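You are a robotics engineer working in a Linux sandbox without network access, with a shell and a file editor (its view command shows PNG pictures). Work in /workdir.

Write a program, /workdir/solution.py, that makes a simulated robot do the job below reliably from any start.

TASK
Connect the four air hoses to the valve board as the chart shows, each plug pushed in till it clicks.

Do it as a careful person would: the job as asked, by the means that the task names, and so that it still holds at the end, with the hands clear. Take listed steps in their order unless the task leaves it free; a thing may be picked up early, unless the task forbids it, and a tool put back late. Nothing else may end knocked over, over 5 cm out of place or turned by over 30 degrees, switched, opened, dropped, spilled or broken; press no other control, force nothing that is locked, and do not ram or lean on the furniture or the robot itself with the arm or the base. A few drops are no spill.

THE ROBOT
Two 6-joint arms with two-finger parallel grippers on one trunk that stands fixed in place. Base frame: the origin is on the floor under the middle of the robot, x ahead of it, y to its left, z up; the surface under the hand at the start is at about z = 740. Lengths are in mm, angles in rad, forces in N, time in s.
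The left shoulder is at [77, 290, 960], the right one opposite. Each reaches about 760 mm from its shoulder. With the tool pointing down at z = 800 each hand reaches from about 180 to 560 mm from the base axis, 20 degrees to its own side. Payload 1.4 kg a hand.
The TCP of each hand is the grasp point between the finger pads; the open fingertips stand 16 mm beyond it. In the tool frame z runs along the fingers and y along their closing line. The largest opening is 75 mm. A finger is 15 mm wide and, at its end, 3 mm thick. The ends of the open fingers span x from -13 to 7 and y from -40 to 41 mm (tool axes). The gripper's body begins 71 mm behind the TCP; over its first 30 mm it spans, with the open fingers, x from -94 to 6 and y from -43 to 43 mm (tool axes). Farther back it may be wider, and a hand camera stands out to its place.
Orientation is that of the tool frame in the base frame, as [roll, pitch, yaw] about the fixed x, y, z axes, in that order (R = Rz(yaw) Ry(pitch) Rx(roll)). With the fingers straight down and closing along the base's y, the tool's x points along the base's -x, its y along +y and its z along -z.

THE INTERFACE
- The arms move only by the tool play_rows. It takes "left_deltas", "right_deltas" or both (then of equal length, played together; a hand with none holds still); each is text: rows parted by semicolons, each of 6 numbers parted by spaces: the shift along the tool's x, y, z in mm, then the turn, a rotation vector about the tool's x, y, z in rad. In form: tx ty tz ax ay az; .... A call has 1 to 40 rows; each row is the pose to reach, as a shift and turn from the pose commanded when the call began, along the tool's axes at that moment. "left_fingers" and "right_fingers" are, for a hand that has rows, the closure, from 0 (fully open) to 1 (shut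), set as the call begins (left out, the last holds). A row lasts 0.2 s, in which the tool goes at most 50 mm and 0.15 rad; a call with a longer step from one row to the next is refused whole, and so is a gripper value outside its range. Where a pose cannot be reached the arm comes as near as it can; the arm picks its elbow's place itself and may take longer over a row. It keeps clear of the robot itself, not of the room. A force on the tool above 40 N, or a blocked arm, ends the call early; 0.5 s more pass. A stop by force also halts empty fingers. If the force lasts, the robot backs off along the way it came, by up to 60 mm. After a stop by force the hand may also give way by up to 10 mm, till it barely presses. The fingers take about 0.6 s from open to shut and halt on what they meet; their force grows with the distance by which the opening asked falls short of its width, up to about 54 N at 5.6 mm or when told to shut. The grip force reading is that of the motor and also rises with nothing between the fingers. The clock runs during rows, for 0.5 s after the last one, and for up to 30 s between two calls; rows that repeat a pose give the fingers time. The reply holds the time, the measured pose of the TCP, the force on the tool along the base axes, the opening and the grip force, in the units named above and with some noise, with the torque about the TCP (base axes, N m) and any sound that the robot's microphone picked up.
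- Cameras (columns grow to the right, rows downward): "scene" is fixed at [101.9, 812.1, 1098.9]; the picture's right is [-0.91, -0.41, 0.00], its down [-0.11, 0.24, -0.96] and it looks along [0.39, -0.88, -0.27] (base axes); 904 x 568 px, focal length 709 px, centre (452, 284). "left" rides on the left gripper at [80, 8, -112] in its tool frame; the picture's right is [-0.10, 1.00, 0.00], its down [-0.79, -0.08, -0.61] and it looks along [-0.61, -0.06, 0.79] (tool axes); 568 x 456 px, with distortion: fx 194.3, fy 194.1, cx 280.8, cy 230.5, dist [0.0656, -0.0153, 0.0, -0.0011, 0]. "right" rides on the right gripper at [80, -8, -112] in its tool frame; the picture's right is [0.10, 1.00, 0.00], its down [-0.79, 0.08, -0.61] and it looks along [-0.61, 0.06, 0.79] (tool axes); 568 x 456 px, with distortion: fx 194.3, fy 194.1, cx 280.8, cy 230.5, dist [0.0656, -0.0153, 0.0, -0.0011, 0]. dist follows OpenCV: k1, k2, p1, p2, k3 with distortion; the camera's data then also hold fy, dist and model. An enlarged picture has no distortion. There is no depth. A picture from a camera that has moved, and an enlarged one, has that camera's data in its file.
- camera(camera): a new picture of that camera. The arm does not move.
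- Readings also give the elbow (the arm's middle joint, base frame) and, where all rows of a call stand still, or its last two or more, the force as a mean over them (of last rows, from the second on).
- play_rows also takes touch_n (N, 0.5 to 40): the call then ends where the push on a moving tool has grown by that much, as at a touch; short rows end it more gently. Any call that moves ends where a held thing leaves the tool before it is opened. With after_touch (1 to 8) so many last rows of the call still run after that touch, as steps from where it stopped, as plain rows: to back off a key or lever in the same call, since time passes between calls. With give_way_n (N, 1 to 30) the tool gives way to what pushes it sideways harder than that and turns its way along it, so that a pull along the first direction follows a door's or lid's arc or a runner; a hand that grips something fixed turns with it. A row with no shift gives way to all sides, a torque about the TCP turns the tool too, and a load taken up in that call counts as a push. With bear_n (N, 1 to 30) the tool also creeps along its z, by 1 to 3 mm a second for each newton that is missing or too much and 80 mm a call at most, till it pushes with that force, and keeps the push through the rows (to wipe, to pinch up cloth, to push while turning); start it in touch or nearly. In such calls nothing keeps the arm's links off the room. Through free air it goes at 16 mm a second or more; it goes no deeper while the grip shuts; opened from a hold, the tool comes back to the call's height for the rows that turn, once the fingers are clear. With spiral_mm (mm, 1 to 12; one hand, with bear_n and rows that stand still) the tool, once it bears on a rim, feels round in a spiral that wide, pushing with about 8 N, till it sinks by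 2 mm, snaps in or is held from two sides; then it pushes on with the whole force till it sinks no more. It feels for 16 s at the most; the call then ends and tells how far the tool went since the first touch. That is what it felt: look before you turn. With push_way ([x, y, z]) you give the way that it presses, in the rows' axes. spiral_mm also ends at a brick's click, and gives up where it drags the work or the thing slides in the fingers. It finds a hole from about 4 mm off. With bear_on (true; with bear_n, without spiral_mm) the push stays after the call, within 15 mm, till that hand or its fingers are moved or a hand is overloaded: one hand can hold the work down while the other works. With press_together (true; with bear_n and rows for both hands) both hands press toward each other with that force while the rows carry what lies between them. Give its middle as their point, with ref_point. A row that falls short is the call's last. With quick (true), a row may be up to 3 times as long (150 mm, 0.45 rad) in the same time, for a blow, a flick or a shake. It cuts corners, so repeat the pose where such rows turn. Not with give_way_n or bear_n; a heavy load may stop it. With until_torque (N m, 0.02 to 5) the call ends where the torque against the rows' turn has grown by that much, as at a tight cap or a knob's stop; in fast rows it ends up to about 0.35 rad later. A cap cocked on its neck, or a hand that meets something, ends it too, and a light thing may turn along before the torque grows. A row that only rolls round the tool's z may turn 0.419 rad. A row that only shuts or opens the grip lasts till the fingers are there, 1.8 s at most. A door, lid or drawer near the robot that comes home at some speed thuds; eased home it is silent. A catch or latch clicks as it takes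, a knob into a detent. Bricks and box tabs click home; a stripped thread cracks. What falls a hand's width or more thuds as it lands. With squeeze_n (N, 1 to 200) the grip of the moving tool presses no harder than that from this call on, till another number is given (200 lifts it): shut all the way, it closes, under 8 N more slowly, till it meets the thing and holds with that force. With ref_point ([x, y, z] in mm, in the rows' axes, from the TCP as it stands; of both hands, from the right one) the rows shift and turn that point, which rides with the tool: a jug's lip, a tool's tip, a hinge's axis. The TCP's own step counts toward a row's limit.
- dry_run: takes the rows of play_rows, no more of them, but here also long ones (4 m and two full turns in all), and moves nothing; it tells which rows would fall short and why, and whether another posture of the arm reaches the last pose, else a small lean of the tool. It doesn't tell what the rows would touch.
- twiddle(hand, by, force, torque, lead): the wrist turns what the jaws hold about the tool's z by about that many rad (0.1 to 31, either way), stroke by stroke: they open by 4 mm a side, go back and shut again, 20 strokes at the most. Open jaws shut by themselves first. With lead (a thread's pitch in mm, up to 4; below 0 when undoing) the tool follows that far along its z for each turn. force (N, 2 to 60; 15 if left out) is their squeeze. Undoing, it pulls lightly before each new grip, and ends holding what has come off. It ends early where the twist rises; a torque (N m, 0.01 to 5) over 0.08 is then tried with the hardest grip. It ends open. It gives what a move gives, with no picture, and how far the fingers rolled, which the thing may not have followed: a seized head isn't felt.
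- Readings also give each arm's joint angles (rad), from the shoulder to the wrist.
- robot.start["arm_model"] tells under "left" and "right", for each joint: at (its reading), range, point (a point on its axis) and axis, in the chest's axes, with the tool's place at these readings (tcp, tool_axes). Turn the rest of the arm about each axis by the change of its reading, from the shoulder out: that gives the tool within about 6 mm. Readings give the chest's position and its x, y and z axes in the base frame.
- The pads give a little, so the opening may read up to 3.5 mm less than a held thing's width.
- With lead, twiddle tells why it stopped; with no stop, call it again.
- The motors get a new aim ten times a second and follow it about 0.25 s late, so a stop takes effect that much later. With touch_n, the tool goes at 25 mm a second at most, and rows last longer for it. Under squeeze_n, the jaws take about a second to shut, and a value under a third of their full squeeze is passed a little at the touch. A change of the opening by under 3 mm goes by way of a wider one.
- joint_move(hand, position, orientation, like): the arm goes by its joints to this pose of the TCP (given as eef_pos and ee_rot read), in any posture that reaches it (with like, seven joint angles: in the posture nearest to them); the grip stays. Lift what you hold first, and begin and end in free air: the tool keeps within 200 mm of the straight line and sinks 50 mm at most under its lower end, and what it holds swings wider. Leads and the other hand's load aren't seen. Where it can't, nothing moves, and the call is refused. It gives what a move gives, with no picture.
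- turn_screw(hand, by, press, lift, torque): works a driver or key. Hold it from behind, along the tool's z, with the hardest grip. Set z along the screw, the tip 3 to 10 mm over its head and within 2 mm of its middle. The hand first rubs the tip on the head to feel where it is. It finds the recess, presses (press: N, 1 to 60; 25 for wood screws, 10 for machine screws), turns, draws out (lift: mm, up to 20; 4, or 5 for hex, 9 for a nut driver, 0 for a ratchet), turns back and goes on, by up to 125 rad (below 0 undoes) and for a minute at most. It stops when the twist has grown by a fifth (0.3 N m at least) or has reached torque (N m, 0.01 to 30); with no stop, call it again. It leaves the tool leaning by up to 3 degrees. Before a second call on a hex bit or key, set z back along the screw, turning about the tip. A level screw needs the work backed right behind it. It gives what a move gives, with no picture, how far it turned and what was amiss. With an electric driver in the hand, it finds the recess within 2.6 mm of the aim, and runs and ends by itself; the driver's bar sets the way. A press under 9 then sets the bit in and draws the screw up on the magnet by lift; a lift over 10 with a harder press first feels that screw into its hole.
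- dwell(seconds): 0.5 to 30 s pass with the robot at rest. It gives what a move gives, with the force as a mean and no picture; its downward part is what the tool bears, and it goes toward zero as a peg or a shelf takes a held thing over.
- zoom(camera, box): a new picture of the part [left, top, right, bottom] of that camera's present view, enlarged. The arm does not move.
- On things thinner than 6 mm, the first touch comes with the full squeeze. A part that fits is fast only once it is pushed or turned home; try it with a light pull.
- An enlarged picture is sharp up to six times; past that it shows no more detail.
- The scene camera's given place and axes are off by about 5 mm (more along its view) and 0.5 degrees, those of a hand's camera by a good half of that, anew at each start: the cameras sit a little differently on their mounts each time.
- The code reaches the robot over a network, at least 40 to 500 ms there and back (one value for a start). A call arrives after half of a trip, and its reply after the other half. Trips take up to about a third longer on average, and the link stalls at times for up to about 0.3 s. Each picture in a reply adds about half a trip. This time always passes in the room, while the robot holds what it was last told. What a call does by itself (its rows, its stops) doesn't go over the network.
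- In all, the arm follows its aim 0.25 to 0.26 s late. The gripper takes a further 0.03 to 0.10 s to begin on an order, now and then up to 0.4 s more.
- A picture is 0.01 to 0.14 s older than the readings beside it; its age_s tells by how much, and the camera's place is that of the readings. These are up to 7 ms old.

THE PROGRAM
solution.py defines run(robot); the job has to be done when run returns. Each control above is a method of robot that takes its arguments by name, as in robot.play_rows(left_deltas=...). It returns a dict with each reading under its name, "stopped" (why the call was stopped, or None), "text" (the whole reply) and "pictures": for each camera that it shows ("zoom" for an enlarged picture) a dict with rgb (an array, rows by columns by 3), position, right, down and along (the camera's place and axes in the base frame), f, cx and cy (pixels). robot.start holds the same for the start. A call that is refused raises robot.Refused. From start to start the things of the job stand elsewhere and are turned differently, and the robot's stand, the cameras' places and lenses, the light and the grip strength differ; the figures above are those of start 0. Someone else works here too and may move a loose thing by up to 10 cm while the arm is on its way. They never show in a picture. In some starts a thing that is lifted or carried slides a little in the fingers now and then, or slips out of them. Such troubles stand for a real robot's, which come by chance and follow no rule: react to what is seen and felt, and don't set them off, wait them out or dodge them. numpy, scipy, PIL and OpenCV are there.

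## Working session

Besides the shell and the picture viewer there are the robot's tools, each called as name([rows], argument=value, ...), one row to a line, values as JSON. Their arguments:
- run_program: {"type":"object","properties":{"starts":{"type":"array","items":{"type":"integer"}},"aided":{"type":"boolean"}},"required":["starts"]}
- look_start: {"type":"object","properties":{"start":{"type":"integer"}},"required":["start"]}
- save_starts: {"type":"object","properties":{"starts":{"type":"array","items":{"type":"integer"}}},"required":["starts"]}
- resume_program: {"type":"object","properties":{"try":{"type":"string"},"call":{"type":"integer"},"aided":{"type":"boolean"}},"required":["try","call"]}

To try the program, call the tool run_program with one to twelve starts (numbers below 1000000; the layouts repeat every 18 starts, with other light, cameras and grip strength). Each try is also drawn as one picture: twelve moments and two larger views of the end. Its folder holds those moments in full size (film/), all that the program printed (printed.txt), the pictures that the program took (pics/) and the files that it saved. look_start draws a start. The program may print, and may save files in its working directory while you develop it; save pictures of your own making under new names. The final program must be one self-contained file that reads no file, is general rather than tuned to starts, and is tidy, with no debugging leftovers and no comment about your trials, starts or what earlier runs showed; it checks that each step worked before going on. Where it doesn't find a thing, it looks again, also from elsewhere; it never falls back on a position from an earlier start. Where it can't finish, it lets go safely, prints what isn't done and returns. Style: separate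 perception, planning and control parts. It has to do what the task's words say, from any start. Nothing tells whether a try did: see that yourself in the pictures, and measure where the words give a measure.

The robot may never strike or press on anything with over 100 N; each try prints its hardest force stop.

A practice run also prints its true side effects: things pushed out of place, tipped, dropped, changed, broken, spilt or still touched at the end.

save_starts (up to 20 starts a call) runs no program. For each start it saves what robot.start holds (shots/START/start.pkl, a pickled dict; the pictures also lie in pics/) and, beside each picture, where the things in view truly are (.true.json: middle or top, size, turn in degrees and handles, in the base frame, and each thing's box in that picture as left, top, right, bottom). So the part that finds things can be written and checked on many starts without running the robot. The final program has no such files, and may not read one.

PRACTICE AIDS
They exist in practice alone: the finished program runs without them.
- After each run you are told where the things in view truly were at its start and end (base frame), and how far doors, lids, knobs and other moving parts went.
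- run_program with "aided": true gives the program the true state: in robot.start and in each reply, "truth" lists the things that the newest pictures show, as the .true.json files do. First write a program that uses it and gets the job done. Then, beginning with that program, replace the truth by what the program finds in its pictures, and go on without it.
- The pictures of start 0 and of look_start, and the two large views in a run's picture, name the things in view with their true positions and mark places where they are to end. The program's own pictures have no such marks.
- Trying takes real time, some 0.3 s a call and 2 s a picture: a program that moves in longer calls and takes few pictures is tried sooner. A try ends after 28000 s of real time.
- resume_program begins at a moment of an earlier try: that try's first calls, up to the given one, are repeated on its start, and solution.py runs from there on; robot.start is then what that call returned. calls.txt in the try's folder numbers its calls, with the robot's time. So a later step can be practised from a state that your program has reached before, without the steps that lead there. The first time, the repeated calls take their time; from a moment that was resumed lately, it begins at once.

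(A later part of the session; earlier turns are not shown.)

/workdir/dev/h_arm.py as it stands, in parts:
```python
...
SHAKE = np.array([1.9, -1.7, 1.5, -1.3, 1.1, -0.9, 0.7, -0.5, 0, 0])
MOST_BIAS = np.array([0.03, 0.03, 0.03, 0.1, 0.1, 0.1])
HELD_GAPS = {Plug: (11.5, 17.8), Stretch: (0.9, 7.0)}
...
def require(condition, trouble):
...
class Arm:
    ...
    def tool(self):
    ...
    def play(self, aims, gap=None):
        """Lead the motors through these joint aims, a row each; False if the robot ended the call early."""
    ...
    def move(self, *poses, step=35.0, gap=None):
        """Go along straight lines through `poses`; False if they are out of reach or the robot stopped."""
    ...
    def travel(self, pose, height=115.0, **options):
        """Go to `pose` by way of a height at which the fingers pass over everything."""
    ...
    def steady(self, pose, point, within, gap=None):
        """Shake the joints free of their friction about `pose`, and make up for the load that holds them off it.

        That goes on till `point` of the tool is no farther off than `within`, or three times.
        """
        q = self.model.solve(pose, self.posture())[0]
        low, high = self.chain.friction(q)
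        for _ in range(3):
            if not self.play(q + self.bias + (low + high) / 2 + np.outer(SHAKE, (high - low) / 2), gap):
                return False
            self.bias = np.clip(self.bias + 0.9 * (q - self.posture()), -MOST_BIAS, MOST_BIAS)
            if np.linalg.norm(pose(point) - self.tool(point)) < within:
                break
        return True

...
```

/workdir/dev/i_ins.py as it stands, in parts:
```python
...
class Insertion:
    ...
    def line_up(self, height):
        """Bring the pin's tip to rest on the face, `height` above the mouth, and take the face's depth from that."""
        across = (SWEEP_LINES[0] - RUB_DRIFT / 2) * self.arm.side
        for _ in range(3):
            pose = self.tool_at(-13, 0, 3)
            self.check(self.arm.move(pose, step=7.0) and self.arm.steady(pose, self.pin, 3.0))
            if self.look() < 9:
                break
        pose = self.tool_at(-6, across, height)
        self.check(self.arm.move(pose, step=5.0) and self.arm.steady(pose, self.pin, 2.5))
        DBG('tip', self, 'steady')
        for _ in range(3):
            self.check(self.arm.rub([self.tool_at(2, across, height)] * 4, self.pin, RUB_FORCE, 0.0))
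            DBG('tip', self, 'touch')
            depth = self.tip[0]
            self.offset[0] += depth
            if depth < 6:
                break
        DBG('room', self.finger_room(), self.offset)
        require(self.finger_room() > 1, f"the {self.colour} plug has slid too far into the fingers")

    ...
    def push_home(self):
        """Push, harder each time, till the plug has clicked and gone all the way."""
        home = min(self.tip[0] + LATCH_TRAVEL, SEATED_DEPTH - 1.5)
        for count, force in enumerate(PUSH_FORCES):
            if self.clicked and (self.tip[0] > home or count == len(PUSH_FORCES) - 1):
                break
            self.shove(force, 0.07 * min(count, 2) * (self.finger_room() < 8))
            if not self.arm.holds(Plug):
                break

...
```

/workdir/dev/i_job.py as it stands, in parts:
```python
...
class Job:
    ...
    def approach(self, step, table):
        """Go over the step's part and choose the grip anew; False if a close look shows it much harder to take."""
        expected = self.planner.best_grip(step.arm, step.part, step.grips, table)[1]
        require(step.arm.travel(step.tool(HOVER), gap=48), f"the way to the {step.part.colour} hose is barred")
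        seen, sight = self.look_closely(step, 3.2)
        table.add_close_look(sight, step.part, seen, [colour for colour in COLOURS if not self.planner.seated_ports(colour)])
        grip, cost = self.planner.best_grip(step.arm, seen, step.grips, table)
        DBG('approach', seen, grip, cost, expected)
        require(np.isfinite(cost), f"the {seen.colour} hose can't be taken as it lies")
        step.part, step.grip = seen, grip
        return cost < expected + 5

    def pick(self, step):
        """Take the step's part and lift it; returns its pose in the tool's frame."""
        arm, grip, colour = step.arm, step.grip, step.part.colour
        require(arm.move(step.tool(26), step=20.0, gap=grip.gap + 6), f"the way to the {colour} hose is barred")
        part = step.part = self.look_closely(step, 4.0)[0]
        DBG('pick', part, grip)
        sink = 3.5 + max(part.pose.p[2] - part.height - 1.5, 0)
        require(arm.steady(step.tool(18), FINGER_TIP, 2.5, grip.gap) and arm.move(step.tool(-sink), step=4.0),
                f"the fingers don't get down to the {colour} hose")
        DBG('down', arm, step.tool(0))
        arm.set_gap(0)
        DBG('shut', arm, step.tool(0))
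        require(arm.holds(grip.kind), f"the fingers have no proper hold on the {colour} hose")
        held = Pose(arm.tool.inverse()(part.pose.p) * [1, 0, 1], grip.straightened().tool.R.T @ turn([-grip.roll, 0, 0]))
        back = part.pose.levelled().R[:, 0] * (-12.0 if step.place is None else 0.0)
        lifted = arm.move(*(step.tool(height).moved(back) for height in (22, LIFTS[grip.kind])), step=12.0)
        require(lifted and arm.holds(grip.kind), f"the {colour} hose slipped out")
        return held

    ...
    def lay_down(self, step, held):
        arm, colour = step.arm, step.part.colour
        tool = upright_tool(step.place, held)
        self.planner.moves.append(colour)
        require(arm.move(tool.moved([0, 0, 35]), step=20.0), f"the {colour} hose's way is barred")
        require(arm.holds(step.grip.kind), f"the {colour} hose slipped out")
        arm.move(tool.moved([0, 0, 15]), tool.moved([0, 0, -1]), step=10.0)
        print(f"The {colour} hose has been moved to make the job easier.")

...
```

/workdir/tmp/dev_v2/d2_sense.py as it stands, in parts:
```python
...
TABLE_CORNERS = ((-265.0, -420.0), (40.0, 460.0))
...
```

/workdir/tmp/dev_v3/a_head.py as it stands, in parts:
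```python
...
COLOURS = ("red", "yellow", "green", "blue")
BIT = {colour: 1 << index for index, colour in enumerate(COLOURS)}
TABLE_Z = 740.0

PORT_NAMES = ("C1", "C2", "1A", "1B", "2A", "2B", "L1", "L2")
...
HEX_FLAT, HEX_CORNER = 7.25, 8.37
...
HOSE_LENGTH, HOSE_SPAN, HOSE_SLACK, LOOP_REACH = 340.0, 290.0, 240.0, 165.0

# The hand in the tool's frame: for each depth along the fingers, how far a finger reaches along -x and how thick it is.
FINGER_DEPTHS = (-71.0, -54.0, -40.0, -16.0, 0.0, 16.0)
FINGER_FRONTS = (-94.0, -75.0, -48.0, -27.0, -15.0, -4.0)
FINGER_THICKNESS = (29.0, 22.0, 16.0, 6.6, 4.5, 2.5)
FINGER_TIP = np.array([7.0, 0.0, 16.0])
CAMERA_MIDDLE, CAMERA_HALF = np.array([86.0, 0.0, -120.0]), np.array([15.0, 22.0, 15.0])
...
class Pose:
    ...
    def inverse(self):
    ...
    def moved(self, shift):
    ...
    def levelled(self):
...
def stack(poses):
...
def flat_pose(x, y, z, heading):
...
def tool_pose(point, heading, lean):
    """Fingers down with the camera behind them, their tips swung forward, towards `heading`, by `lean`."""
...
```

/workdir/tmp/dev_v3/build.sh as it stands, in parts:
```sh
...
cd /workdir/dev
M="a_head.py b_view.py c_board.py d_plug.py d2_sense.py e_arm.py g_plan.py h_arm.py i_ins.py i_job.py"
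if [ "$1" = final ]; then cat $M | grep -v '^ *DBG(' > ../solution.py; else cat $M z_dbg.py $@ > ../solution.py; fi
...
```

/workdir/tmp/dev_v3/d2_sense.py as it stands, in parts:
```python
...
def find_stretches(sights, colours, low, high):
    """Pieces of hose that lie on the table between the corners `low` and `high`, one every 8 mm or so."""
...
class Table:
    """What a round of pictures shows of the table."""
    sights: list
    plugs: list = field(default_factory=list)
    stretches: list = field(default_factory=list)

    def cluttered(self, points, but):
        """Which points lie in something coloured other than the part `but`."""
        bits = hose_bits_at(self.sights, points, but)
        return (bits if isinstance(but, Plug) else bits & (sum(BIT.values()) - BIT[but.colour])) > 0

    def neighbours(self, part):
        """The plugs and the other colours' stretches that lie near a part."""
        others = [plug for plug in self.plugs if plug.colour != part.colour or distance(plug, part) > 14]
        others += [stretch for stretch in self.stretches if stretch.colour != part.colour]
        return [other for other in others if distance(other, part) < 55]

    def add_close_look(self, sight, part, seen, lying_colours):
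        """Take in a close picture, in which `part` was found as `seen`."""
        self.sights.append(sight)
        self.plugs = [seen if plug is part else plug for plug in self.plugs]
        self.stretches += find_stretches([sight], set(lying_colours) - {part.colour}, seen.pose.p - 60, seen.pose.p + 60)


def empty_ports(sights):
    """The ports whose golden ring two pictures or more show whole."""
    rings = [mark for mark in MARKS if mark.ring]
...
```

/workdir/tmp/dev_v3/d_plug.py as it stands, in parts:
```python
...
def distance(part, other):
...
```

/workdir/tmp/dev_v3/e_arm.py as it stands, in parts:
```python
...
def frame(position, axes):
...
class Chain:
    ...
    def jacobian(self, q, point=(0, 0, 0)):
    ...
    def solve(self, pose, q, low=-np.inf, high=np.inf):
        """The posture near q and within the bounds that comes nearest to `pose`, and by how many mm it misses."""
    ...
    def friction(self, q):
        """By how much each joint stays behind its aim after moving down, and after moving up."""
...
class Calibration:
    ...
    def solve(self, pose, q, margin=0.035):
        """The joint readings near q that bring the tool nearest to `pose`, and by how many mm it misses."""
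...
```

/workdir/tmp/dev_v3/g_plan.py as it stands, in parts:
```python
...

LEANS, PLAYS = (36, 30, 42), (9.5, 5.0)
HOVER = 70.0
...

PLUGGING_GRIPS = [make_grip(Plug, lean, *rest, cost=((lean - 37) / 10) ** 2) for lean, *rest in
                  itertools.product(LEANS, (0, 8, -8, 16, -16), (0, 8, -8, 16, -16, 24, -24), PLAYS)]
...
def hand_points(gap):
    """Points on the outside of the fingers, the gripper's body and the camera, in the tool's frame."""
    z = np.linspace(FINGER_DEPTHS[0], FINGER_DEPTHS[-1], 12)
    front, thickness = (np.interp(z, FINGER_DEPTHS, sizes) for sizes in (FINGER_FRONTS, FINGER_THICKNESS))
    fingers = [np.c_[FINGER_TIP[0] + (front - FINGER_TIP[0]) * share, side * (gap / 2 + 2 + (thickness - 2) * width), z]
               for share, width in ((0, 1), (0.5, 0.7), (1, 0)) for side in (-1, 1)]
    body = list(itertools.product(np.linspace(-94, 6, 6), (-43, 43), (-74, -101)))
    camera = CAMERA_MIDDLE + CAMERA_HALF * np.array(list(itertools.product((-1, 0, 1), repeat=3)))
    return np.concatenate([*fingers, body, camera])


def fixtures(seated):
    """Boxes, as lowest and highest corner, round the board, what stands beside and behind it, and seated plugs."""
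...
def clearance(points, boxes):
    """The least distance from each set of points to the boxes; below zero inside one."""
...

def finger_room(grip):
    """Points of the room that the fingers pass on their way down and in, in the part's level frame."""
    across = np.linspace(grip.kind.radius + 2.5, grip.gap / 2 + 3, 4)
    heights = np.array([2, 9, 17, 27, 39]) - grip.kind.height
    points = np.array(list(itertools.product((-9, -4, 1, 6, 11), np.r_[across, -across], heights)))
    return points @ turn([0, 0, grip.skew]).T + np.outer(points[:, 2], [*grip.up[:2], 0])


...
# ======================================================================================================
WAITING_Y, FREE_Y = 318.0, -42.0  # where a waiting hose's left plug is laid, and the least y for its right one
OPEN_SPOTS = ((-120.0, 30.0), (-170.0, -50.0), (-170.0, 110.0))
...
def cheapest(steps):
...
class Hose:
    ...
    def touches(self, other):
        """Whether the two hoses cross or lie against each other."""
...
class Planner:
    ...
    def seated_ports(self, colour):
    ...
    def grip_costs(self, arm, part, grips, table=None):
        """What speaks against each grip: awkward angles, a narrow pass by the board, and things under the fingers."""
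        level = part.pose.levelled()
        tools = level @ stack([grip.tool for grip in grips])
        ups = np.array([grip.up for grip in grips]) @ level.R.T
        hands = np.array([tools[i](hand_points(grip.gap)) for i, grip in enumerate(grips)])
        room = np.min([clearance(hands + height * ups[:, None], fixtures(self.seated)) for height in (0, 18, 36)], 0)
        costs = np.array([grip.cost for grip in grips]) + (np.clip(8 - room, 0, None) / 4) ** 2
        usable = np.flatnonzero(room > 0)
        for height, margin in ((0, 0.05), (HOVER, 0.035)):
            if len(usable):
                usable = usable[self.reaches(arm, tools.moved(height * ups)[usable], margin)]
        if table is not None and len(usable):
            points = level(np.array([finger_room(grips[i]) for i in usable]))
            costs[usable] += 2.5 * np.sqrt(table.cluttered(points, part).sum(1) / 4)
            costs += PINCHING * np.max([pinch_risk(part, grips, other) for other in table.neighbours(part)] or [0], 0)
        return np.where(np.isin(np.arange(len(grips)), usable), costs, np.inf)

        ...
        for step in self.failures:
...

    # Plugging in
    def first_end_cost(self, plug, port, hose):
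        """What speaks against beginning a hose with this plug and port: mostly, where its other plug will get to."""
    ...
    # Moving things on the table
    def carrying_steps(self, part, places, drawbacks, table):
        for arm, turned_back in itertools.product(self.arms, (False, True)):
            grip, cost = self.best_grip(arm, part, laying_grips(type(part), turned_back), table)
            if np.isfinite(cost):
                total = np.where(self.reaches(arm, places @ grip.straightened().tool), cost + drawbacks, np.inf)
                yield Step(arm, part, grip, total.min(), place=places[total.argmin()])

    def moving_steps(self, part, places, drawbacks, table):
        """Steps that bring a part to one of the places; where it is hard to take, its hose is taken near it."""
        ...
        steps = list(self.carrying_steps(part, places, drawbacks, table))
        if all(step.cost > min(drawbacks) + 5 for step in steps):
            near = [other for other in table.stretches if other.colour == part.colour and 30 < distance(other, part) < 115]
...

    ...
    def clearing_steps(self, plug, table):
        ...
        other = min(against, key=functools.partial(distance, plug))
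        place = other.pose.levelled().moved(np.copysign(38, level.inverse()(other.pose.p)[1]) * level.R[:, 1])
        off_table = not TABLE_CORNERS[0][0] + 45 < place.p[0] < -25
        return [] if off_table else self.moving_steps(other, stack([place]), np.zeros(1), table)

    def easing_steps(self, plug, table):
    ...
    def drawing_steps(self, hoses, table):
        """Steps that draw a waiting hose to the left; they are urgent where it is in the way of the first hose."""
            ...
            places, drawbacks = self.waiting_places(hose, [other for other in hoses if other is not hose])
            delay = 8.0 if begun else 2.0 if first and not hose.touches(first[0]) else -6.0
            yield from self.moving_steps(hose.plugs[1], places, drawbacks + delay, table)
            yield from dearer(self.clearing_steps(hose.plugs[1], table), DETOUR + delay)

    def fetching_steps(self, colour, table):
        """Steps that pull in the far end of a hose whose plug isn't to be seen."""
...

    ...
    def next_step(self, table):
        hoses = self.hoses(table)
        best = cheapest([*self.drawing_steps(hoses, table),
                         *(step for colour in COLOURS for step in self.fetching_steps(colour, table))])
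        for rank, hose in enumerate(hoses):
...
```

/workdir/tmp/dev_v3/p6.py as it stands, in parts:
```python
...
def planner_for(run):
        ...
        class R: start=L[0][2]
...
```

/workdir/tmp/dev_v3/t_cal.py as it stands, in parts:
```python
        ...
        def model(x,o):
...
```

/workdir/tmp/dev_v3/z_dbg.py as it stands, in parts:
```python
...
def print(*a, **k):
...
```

View /workdir/tmp/m.png

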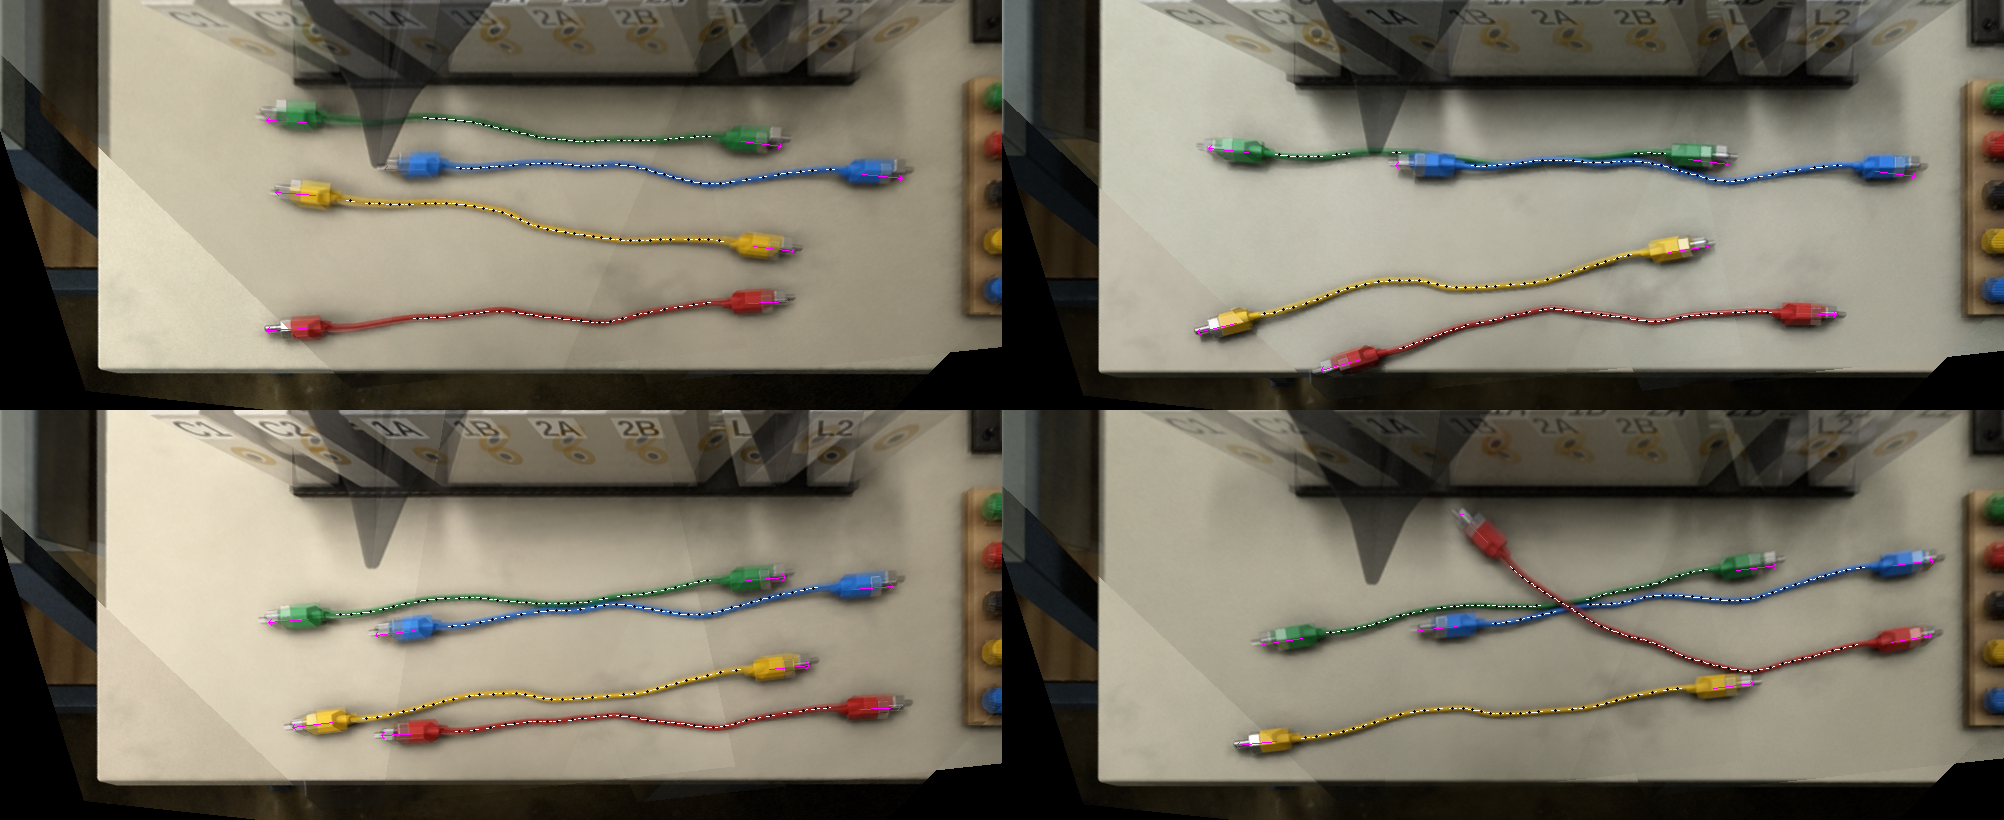

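```bash
cd /workdir/dev; cp ../tmp/survey.pkl ../tmp/survey_b.pkl; cp ../tmp/survey_a.pkl ../tmp/survey.pkl; cp ../tmp/close_a.pkl ../tmp/close.pkl; python3 - <<'E'
import re
def sub(f,a,b,n=1):
    s=open(f).read(); assert s.count(a)>=1,(f,a); assert n==0 or s.count(a)==n,(f,a,s.count(a)); open(f,'w').write(s.replace(a,b))
sub('a_head.py','''# The hand in the tool's frame: for each depth along the fingers, how far a finger reaches along -x and how thick it is.
FINGER_DEPTHS = (-71.0, -54.0, -40.0, -16.0, 0.0, 16.0)
FINGER_FRONTS = (-94.0, -75.0, -48.0, -27.0, -15.0, -4.0)
FINGER_THICKNESS = (29.0, 22.0, 16.0, 6.6, 4.5, 2.5)
''','''# The hand in the tool's frame.  A finger is a wedge: how far it reaches along -x, its thickness and its z, at both ends.
FINGER_ROOT, FINGER_END = (-94.0, 29.0, -71.0), (-4.0, 2.5, 16.0)
''')
sub('a_head.py','''TABLE_Z = 740.0
''','''TABLE_Z, TABLE_FRONT, TABLE_LEFT = 740.0, -227.0, 365.0
''')
sub('g_plan.py','''    z = np.linspace(FINGER_DEPTHS[0], FINGER_DEPTHS[-1], 12)
    front, thickness = (np.interp(z, FINGER_DEPTHS, sizes) for sizes in (FINGER_FRONTS, FINGER_THICKNESS))
    fingers = [np.c_[FINGER_TIP[0] + (front - FINGER_TIP[0]) * share, side * (gap / 2 + 2 + (thickness - 2) * width), z]
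               for share, width in ((0, 1), (0.5, 0.7), (1, 0)) for side in (-1, 1)]
''','''    front, thickness, z = np.linspace(FINGER_ROOT, FINGER_END, 18).T
    fingers = [np.c_[x, side * (gap / 2 + thickness), z] for x in np.linspace(front, FINGER_TIP[0], 3) for side in (-1, 1)]
''')
sub('g_plan.py','LEANS, PLAYS = (36, 30, 42), (9.5, 5.0)','LEANS, PLAYS = (38, 33, 43), (9.5, 5.0)')
sub('g_plan.py','((lean - 37) / 10) ** 2','((lean - LEANS[0]) / 10) ** 2')
sub('g_plan.py','''def finger_room(grip):''','''def overhang(points):
    """How far points lie in the strip along the table's edges from which a nudge could push a plug off."""
    return np.maximum(np.maximum(TABLE_FRONT + 22 - points[..., 0], points[..., 1] - TABLE_LEFT + 32), 0)


def finger_room(grip):''')
sub('g_plan.py','WAITING_Y, FREE_Y = 318.0, -42.0','WAITING_Y, FREE_Y = 310.0, -45.0')
sub('g_plan.py','''        room = np.min([clearance(hands + height * ups[:, None], fixtures(self.seated)) for height in (0, 18, 36)], 0)
''','''        room = np.min([clearance(hands + height * ups[:, None], fixtures(self.seated))
                       for height in np.linspace(0, HOVER, 4)], 0)
''')
sub('g_plan.py','''    # Plugging in
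''','''    def looking_gap(self, step, height, most):
        """How wide the fingers may open, `height` short of a grip, to let the camera see between them."""
        roomy = [gap for gap in np.linspace(step.grip.gap, most, 5)
                 if clearance(step.tool(height)(hand_points(gap)), fixtures(self.seated)) > 7]
        return max(roomy, default=step.grip.gap)

    # Plugging in
''')
sub('g_plan.py','''    def carrying_steps(self, part, places, drawbacks, table):
''','''    def carrying_steps(self, part, places, drawbacks, table):
        for plug in table.plugs:
            if plug.colour == part.colour and distance(plug, part) < HOSE_LENGTH / 2:
                drawbacks = drawbacks + overhang(plug.pose.p + places.p - part.pose.p) / 1.5
''')
sub('g_plan.py','min(drawbacks) + 5 for step','min(drawbacks) + 2.5 for step')
sub('g_plan.py','''        place = other.pose.levelled().moved(np.copysign(38, level.inverse()(other.pose.p)[1]) * level.R[:, 1])
        off_table = not TABLE_CORNERS[0][0] + 45 < place.p[0] < -25
        return [] if off_table else self.moving_steps(other, stack([place]), np.zeros(1), table)
''','''        aside, along = np.copysign(38, level.inverse()(other.pose.p)[1]), np.array([0.0, -25.0, 25.0])
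        places = stack([other.pose.levelled().moved(level.R @ [shift, aside, 0]) for shift in along])
        free = (places.p[:, 0] < -25) & (overhang(places.p) == 0)
        return self.moving_steps(other, places[free], np.abs(along[free]) / 50, table)
''')
sub('g_plan.py','''            delay = 8.0 if begun else 2.0 if first and not hose.touches(first[0]) else -6.0
''','''            delay = 8.0 if begun else 2.0 if first and not hose.touches(first[0]) else -6.0
            delay += (hose.plugs[1].pose.p[1] - 120) / 150  # the longest way first, while the others have room to yield
''')
sub('g_plan.py','''    def fetching_steps(self, colour, table):''','''    def saving_steps(self, table):
        """Steps that take a loose hose's plug away from the table's edge."""
        for plug in table.plugs:
            if overhang(plug.pose.p) > 3 and not self.seated_ports(plug.colour) and self.moves.count(plug.colour) < 6:
                x, y, _ = plug.pose.p
                place = flat_pose(max(x, TABLE_FRONT + 40), min(y, WAITING_Y - 5), HEX_FLAT, plug.pose.heading)
                yield from self.moving_steps(plug, stack([place]), np.array([-12.0]), table)

    def fetching_steps(self, colour, table):''')
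sub('g_plan.py','''        best = cheapest([*self.drawing_steps(hoses, table),
''','''        best = cheapest([*self.saving_steps(table), *self.drawing_steps(hoses, table),
''')
sub('d2_sense.py','''    stretches: list = field(default_factory=list)
''','''    stretches: list = field(default_factory=list)
    close_looks: int = 0
''')
sub('d2_sense.py','''        """The plugs and the other colours' stretches that lie near a part."""
        others = [plug for plug in self.plugs if plug.colour != part.colour or distance(plug, part) > 14]
        others += [stretch for stretch in self.stretches if stretch.colour != part.colour]
''','''        """The plugs that lie near a part, and the nearest stretches of the other hoses that do."""
        others = [plug for plug in self.plugs if plug.colour != part.colour or distance(plug, part) > 14]
        nearest = sorted(self.stretches, key=functools.partial(distance, part))
        for colour in COLOURS:
            others += [stretch for stretch in nearest if stretch.colour == colour != part.colour][:3]
''')
sub('d2_sense.py','''        self.sights.append(sight)
        self.plugs = [seen if plug is part else plug for plug in self.plugs]
        self.stretches += find_stretches([sight], set(lying_colours) - {part.colour}, seen.pose.p - 60, seen.pose.p + 60)
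''','''        self.sights.append(sight)
        self.close_looks += 1
        self.plugs = [seen if plug is part else plug for plug in self.plugs]
        fresh = find_stretches([sight], lying_colours, seen.pose.p - 60, seen.pose.p + 60)
        renewed = {stretch.colour for stretch in fresh if distance(stretch, seen) < 45}
        self.stretches = fresh + [old for old in self.stretches if old.colour not in renewed or distance(old, seen) > 45]
''')
sub('h_arm.py','''MOST_BIAS =''','''SHAKE_SIGNS = np.array(list(itertools.product((1, -1), repeat=6)))
MOST_BIAS =''')
sub('h_arm.py','''        That goes on till `point` of the tool is no farther off than `within`, or three times.
''','''        The joints swing against each other so that `point` of the tool moves little.  That goes on till the point
        is no farther off than `within`, or three times.
''')
sub('h_arm.py','''        for _ in range(3):
            if not self.play(q + self.bias + (low + high) / 2 + np.outer(SHAKE, (high - low) / 2), gap):
''','''        swings = SHAKE_SIGNS * (high - low) / 2
        shifts = swings @ self.chain.jacobian(q, point)[:3].T
        swing = swings[np.argmin(np.linalg.norm(shifts, axis=1) - 0.1 * shifts[:, 2])]
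        for _ in range(3):
            if not self.play(q + self.bias + (low + high) / 2 + np.outer(SHAKE, swing), gap):
''')
sub('i_ins.py','self.finger_room() > 1,','self.finger_room() > -5,')
sub('i_ins.py','self.finger_room() < 8','self.finger_room() < 1.5')
sub('i_job.py','''        require(step.arm.travel(step.tool(HOVER), gap=48), f"the way to the {step.part.colour} hose is barred")
''','''        gap = self.planner.looking_gap(step, HOVER, 48.0)
        require(step.arm.travel(step.tool(HOVER), gap=gap), f"the way to the {step.part.colour} hose is barred")
''')
sub('i_job.py','return cost < expected + 5','return cost < expected + 5 or table.close_looks > 2')
sub('i_job.py','''        require(arm.move(step.tool(26), step=20.0, gap=grip.gap + 6), f"the way to the {colour} hose is barred")
''','''        gap = self.planner.looking_gap(step, 26, grip.gap + 6)
        require(arm.move(step.tool(26), step=20.0, gap=gap), f"the way to the {colour} hose is barred")
''')
sub('i_job.py','arm.move(tool.moved([0, 0, 15]), tool.moved([0, 0, -1]), step=10.0)','arm.move(tool.moved([0, 0, 1]), step=5.0)')
E
./build.sh; python3 - <<'E'
exec(open('/workdir/dev/p6.py').read().split("if __name__=='__main__':\n  ids")[0])
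for run in ('024_start42','023_start16','021_start12'):
    P=planner_for(run); print(run,sorted(P.pushers))
    for a in P.arms:
        for pose,pt in ((tool_pose([-30,190*-a.side,36],0.6,0.7),FINGER_TIP),(tool_pose([-120,0,36],1.5*-a.side,0.66),FINGER_TIP),(tool_pose([-190,300*a.side,36],-1.5*a.side,0.3),FINGER_TIP),(tool_pose([-45,75*a.side,55],0,0.66),np.array([-25.,0,32]))):
            q=a.model.solve(pose,P.middle[a.hand])[0]; low,high=a.chain.friction(q); sw=SHAKE_SIGNS*(high-low)/2; sh=sw@a.chain.jacobian(q,pt)[:3].T; k=np.argmin(np.linalg.norm(sh,axis=1)-0.1*sh[:,2])
            print('  ',a.hand,sh[0].round(1),'->',sh[k].round(1),SHAKE_SIGNS[k])
    break
E
```

```text
024_start42 [('left', 0), ('left', 1), ('left', 2), ('left', 3), ('left', 4), ('left', 5), ('right', 2), ('right', 3), ('right', 4), ('right', 5), ('right', 6), ('right', 7)]
   left [-8.9 13.6 -7.8] -> [ 3.8 -5.   5.6] [-1 -1  1 -1 -1 -1]
   left [-13.    8.6 -15.3] -> [-0.3 -1.8  6. ] [ 1 -1  1 -1  1  1]
   left [-14.9   0.4  -5.6] -> [ 0.1 -0.5  0.8] [-1 -1  1 -1 -1 -1]
   left [-11.7   6.9 -16.3] -> [1.5 0.4 6.5] [-1 -1  1 -1 -1  1]
   right [-11.   -9.5 -26.8] -> [ 1.  -2.4 11.9] [-1 -1  1  1 -1  1]
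   right [-13.   -8.4 -15.3] -> [-0.4  1.7  5.9] [ 1 -1  1 -1  1  1]
   right [-15.   -0.1  -5.7] -> [ 0.1 -0.5  0.7] [ 1 -1  1 -1  1 -1]
   right [-11.9  -6.9 -16.5] -> [ 1.5 -0.4  6.6] [-1 -1  1 -1 -1  1]
```

```bash
cd /workdir/dev; (python3 p6.py 0 1 2 3 4 5 6 15 16 17 18 19 > ../tmp/o1.txt &  python3 p6.py 31 32 33 43 44 45 46 47 55 56 57 58 59 60 61 62 > ../tmp/o2.txt; wait); cat ../tmp/o1.txt ../tmp/o2.txt | cut -c1-220
```

```text
0 start42 1.3s left blue Plug [-190.    1.] -> (array([-190.,  310.]), 90) grip [  0.   0. 180.] gap 26 cost 1.6    ||  left red [-121. 276. 7.] Plug  (([-85., 318., 7.]), (90.0)) grip [15. 0. 0.] gap 26 cost 2
1 start42 1.0s left blue Plug [-191.    3.] -> (array([-190.,  310.]), 90) grip [  0.   0. 180.] gap 26 cost 1.6    ||  left yellow [-154. 150. 7.] Plug  (([-135., 318., 7.]), (90.0)) grip [ 15. 0. 180.] gap 26
2 start42 0.8s left blue Plug [-186.   12.] -> (array([-180.,  310.]), 90) grip [  0.   0. 180.] gap 26 cost 1.7    ||  left blue [-187. 12. 7.] Plug  (([-175., 318., 7.]), (90.0)) grip [ 0. 0. 180.] gap 26 cos
3 start42 0.3s left red Plug [-88. 357.] -> (array([-88., 305.]), 117) grip [ 15.   0. 180.] gap 26 cost -12.0    ||  left green [-122. -80. 7.] Plug port 2B  grip [36. 0. 0.] gap 26 cost 2.5
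4 start42 0.3s left red Plug [-86. 360.] -> (array([-86., 305.]), 122) grip [ 15.   0. 180.] gap 26 cost -12.0    ||  left red [-34. 244. 3.] Stretch  (([-65., 266., 3.]), (-76.0)) grip [15. 0. 0.] gap 15 cos
5 start42 0.3s left red Plug [-87. 360.] -> (array([-87., 305.]), 122) grip [  0. -10.   0.] gap 26 cost -11.2    ||  left red [-45. 268. 3.] Stretch  (([-76., 291., 3.]), (-74.0)) grip [15. 0. 0.] gap 15 cos
6 start42 0.1s right green Plug [-23. 196.] -> L1 grip [ 38. -16.   0.] gap 26 cost 1.3    ||  right green [-24. 194. 7.] Plug port L1  grip [42. -8. 0.] gap 26 cost 0.8
15 start39 1.4s right green Plug [ -51. -184.] -> L1 grip [38.  0.  8.] gap 29 cost 0.2    ||  right green [ -51. -184. 7.] Plug port L1  grip [36. 0. 8.] gap 29 cost 0.2
16 start39 5.3s left yellow Plug [-144.  118.] -> (array([-170.,  310.]), 90) grip [ 15.  10. 180.] gap 26 cost 8.4    ||  left blue [-150. 261. 7.] Plug  (([-125., 318., 7.]), (90.0)) grip [15. 0. 0.] gap 26 cost
17 start39 0.9s right green Plug [-98. 125.] -> 2B grip [38.  0.  0.] gap 22 cost 4.3    ||  left yellow [-144. 119. 7.] Plug  (([-160., 318., 7.]), (90.0)) grip [ 15. 0. 180.] gap 26
18 start39 0.6s right green Plug [-98. 125.] -> 2B grip [38.  0.  0.] gap 22 cost 4.5    ||  left red [-197. 209. 7.] Plug  (([-190., 318., 7.]), (90.0)) grip [ 15. 0. 180.] gap 26 co
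19 start39 0.3s right green Plug [-98. 125.] -> 2B grip [38.  0.  0.] gap 22 cost 3.3    ||  left blue [-114. 128. 3.] Stretch  (([-151., 139., 3.]), (78.0)) grip [15. -9. 0.] gap 10
31 start37 1.4s right green Plug [ -48. -181.] -> L1 grip [38.  0. 16.] gap 32 cost 0.9    ||  right green [ -48. -181. 7.] Plug port L1  grip [36. 0. 16.] gap 32 cost 0.9
32 start37 2.9s left green Plug [-57. 129.] -> 2B grip [38.  0.  0.] gap 26 cost 0.0    ||  left green [-57. 129. 7.] Plug port 2B  grip [36. 0. 0.] gap 26 cost 0.0
33 start37 1.0s left blue Plug [-84. 101.] -> (array([-90., 310.]), 90) grip [15.  0.  0.] gap 26 cost -6.1    ||  left blue [-83. 102. 7.] Plug  (([-90., 318., 7.]), (90.0)) grip [ 15. 0. 180.] gap 26 cos
43 start38 0.7s left blue Plug [-25.  83.] -> (array([-85., 310.]), 90) grip [ 28. -18.   0.] gap 26 cost -4.4    ||  left blue [-25. 83. 7.] Plug  (([-85., 318., 7.]), (90.0)) grip [ 28. -10. 0.] gap 26 cost
44 start38 2.0s right green Plug [ -37. -203.] -> L1 grip [38.  8.  8.] gap 29 cost 0.5    ||  right green [ -37. -203. 7.] Plug port L1  grip [36. 8. 8.] gap 29 cost 0.5
45 start38 1.9s left green Plug [-69. 119.] -> 2B grip [38.  0.  0.] gap 26 cost 0.0    ||  left green [-69. 119. 7.] Plug port 2B  grip [36. 0. 0.] gap 26 cost 0.0
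46 start38 1.8s left red Plug [-172.  129.] -> (array([-165.,  310.]), 90) grip [ 15.   0. 180.] gap 26 cost -5.9    ||  left red [-172. 129. 7.] Plug  (([-165., 318., 7.]), (90.0)) grip [ 15. 0. 180.] gap 26 co
47 start38 1.4s left yellow Stretch [-110.  122.] -> (array([-128.,  262.]), 96) grip [ 15.   0. 180.] gap 15 cost -3.6    ||  left yellow [-106. 170. 7.] Plug  (([-130., 318., 7.]), (90.0)) grip [ 15. -18. 0.] gap 22
55 start40 3.9s right green Plug [ -64. -163.] -> L1 grip [38.  0. 16.] gap 32 cost 0.9    ||  right green [ -64. -163. 7.] Plug port L1  grip [36. 0. 16.] gap 32 cost 0.9
56 start40 3.7s left green Plug [-76. 129.] -> 2B grip [38.  0.  0.] gap 26 cost 0.0    ||  left green [-76. 129. 7.] Plug port 2B  grip [36. 0. 0.] gap 26 cost 0.0
57 start40 3.9s left yellow Plug [-166.  228.] -> (array([-190.,  310.]), 90) grip [15.  0.  0.] gap 26 cost -5.3    ||  left blue [-105. 250. 7.] Plug  (([-100., 318., 7.]), (90.0)) grip [15. 0. 0.] gap 26 cost
58 start40 3.6s left yellow Plug [-167.  228.] -> (array([-190.,  310.]), 90) grip [15.  0.  0.] gap 26 cost -5.3    ||  left yellow [-167. 228. 7.] Plug  (([-190., 318., 7.]), (90.0)) grip [15. 0. 0.] gap 26 co
59 start40 3.1s left blue Plug [-100.  -21.] -> 1A grip [38.  0.  0.] gap 26 cost 0.0    ||  left blue [-100. -21. 7.] Plug port 1A  grip [36. 0. 0.] gap 22 cost 1.5
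60 start40 3.7s left blue Plug [-104.  -13.] -> 1A grip [38.  0.  0.] gap 26 cost 0.0    ||  left blue [-104. -13. 7.] Plug port 1A  grip [36. 0. 0.] gap 26 cost 1.2
61 start40 3.3s left blue Plug [-107.  339.] -> C2 grip [38.  0.  0.] gap 26 cost 0.0    ||  left blue [-107. 339. 7.] Plug port C2  grip [36. 0. 0.] gap 26 cost 0.0
62 start40 7.3s left yellow Stretch [-158.  144.] -> (array([-122.,  155.]), -82) grip [15.  0.  0.] gap 15 cost 4.5    ||  left yellow [-161. 144. 3.] Stretch  (([-125., 154., 3.]), (-82.0)) grip [15. 0. 0.] gap 1
```

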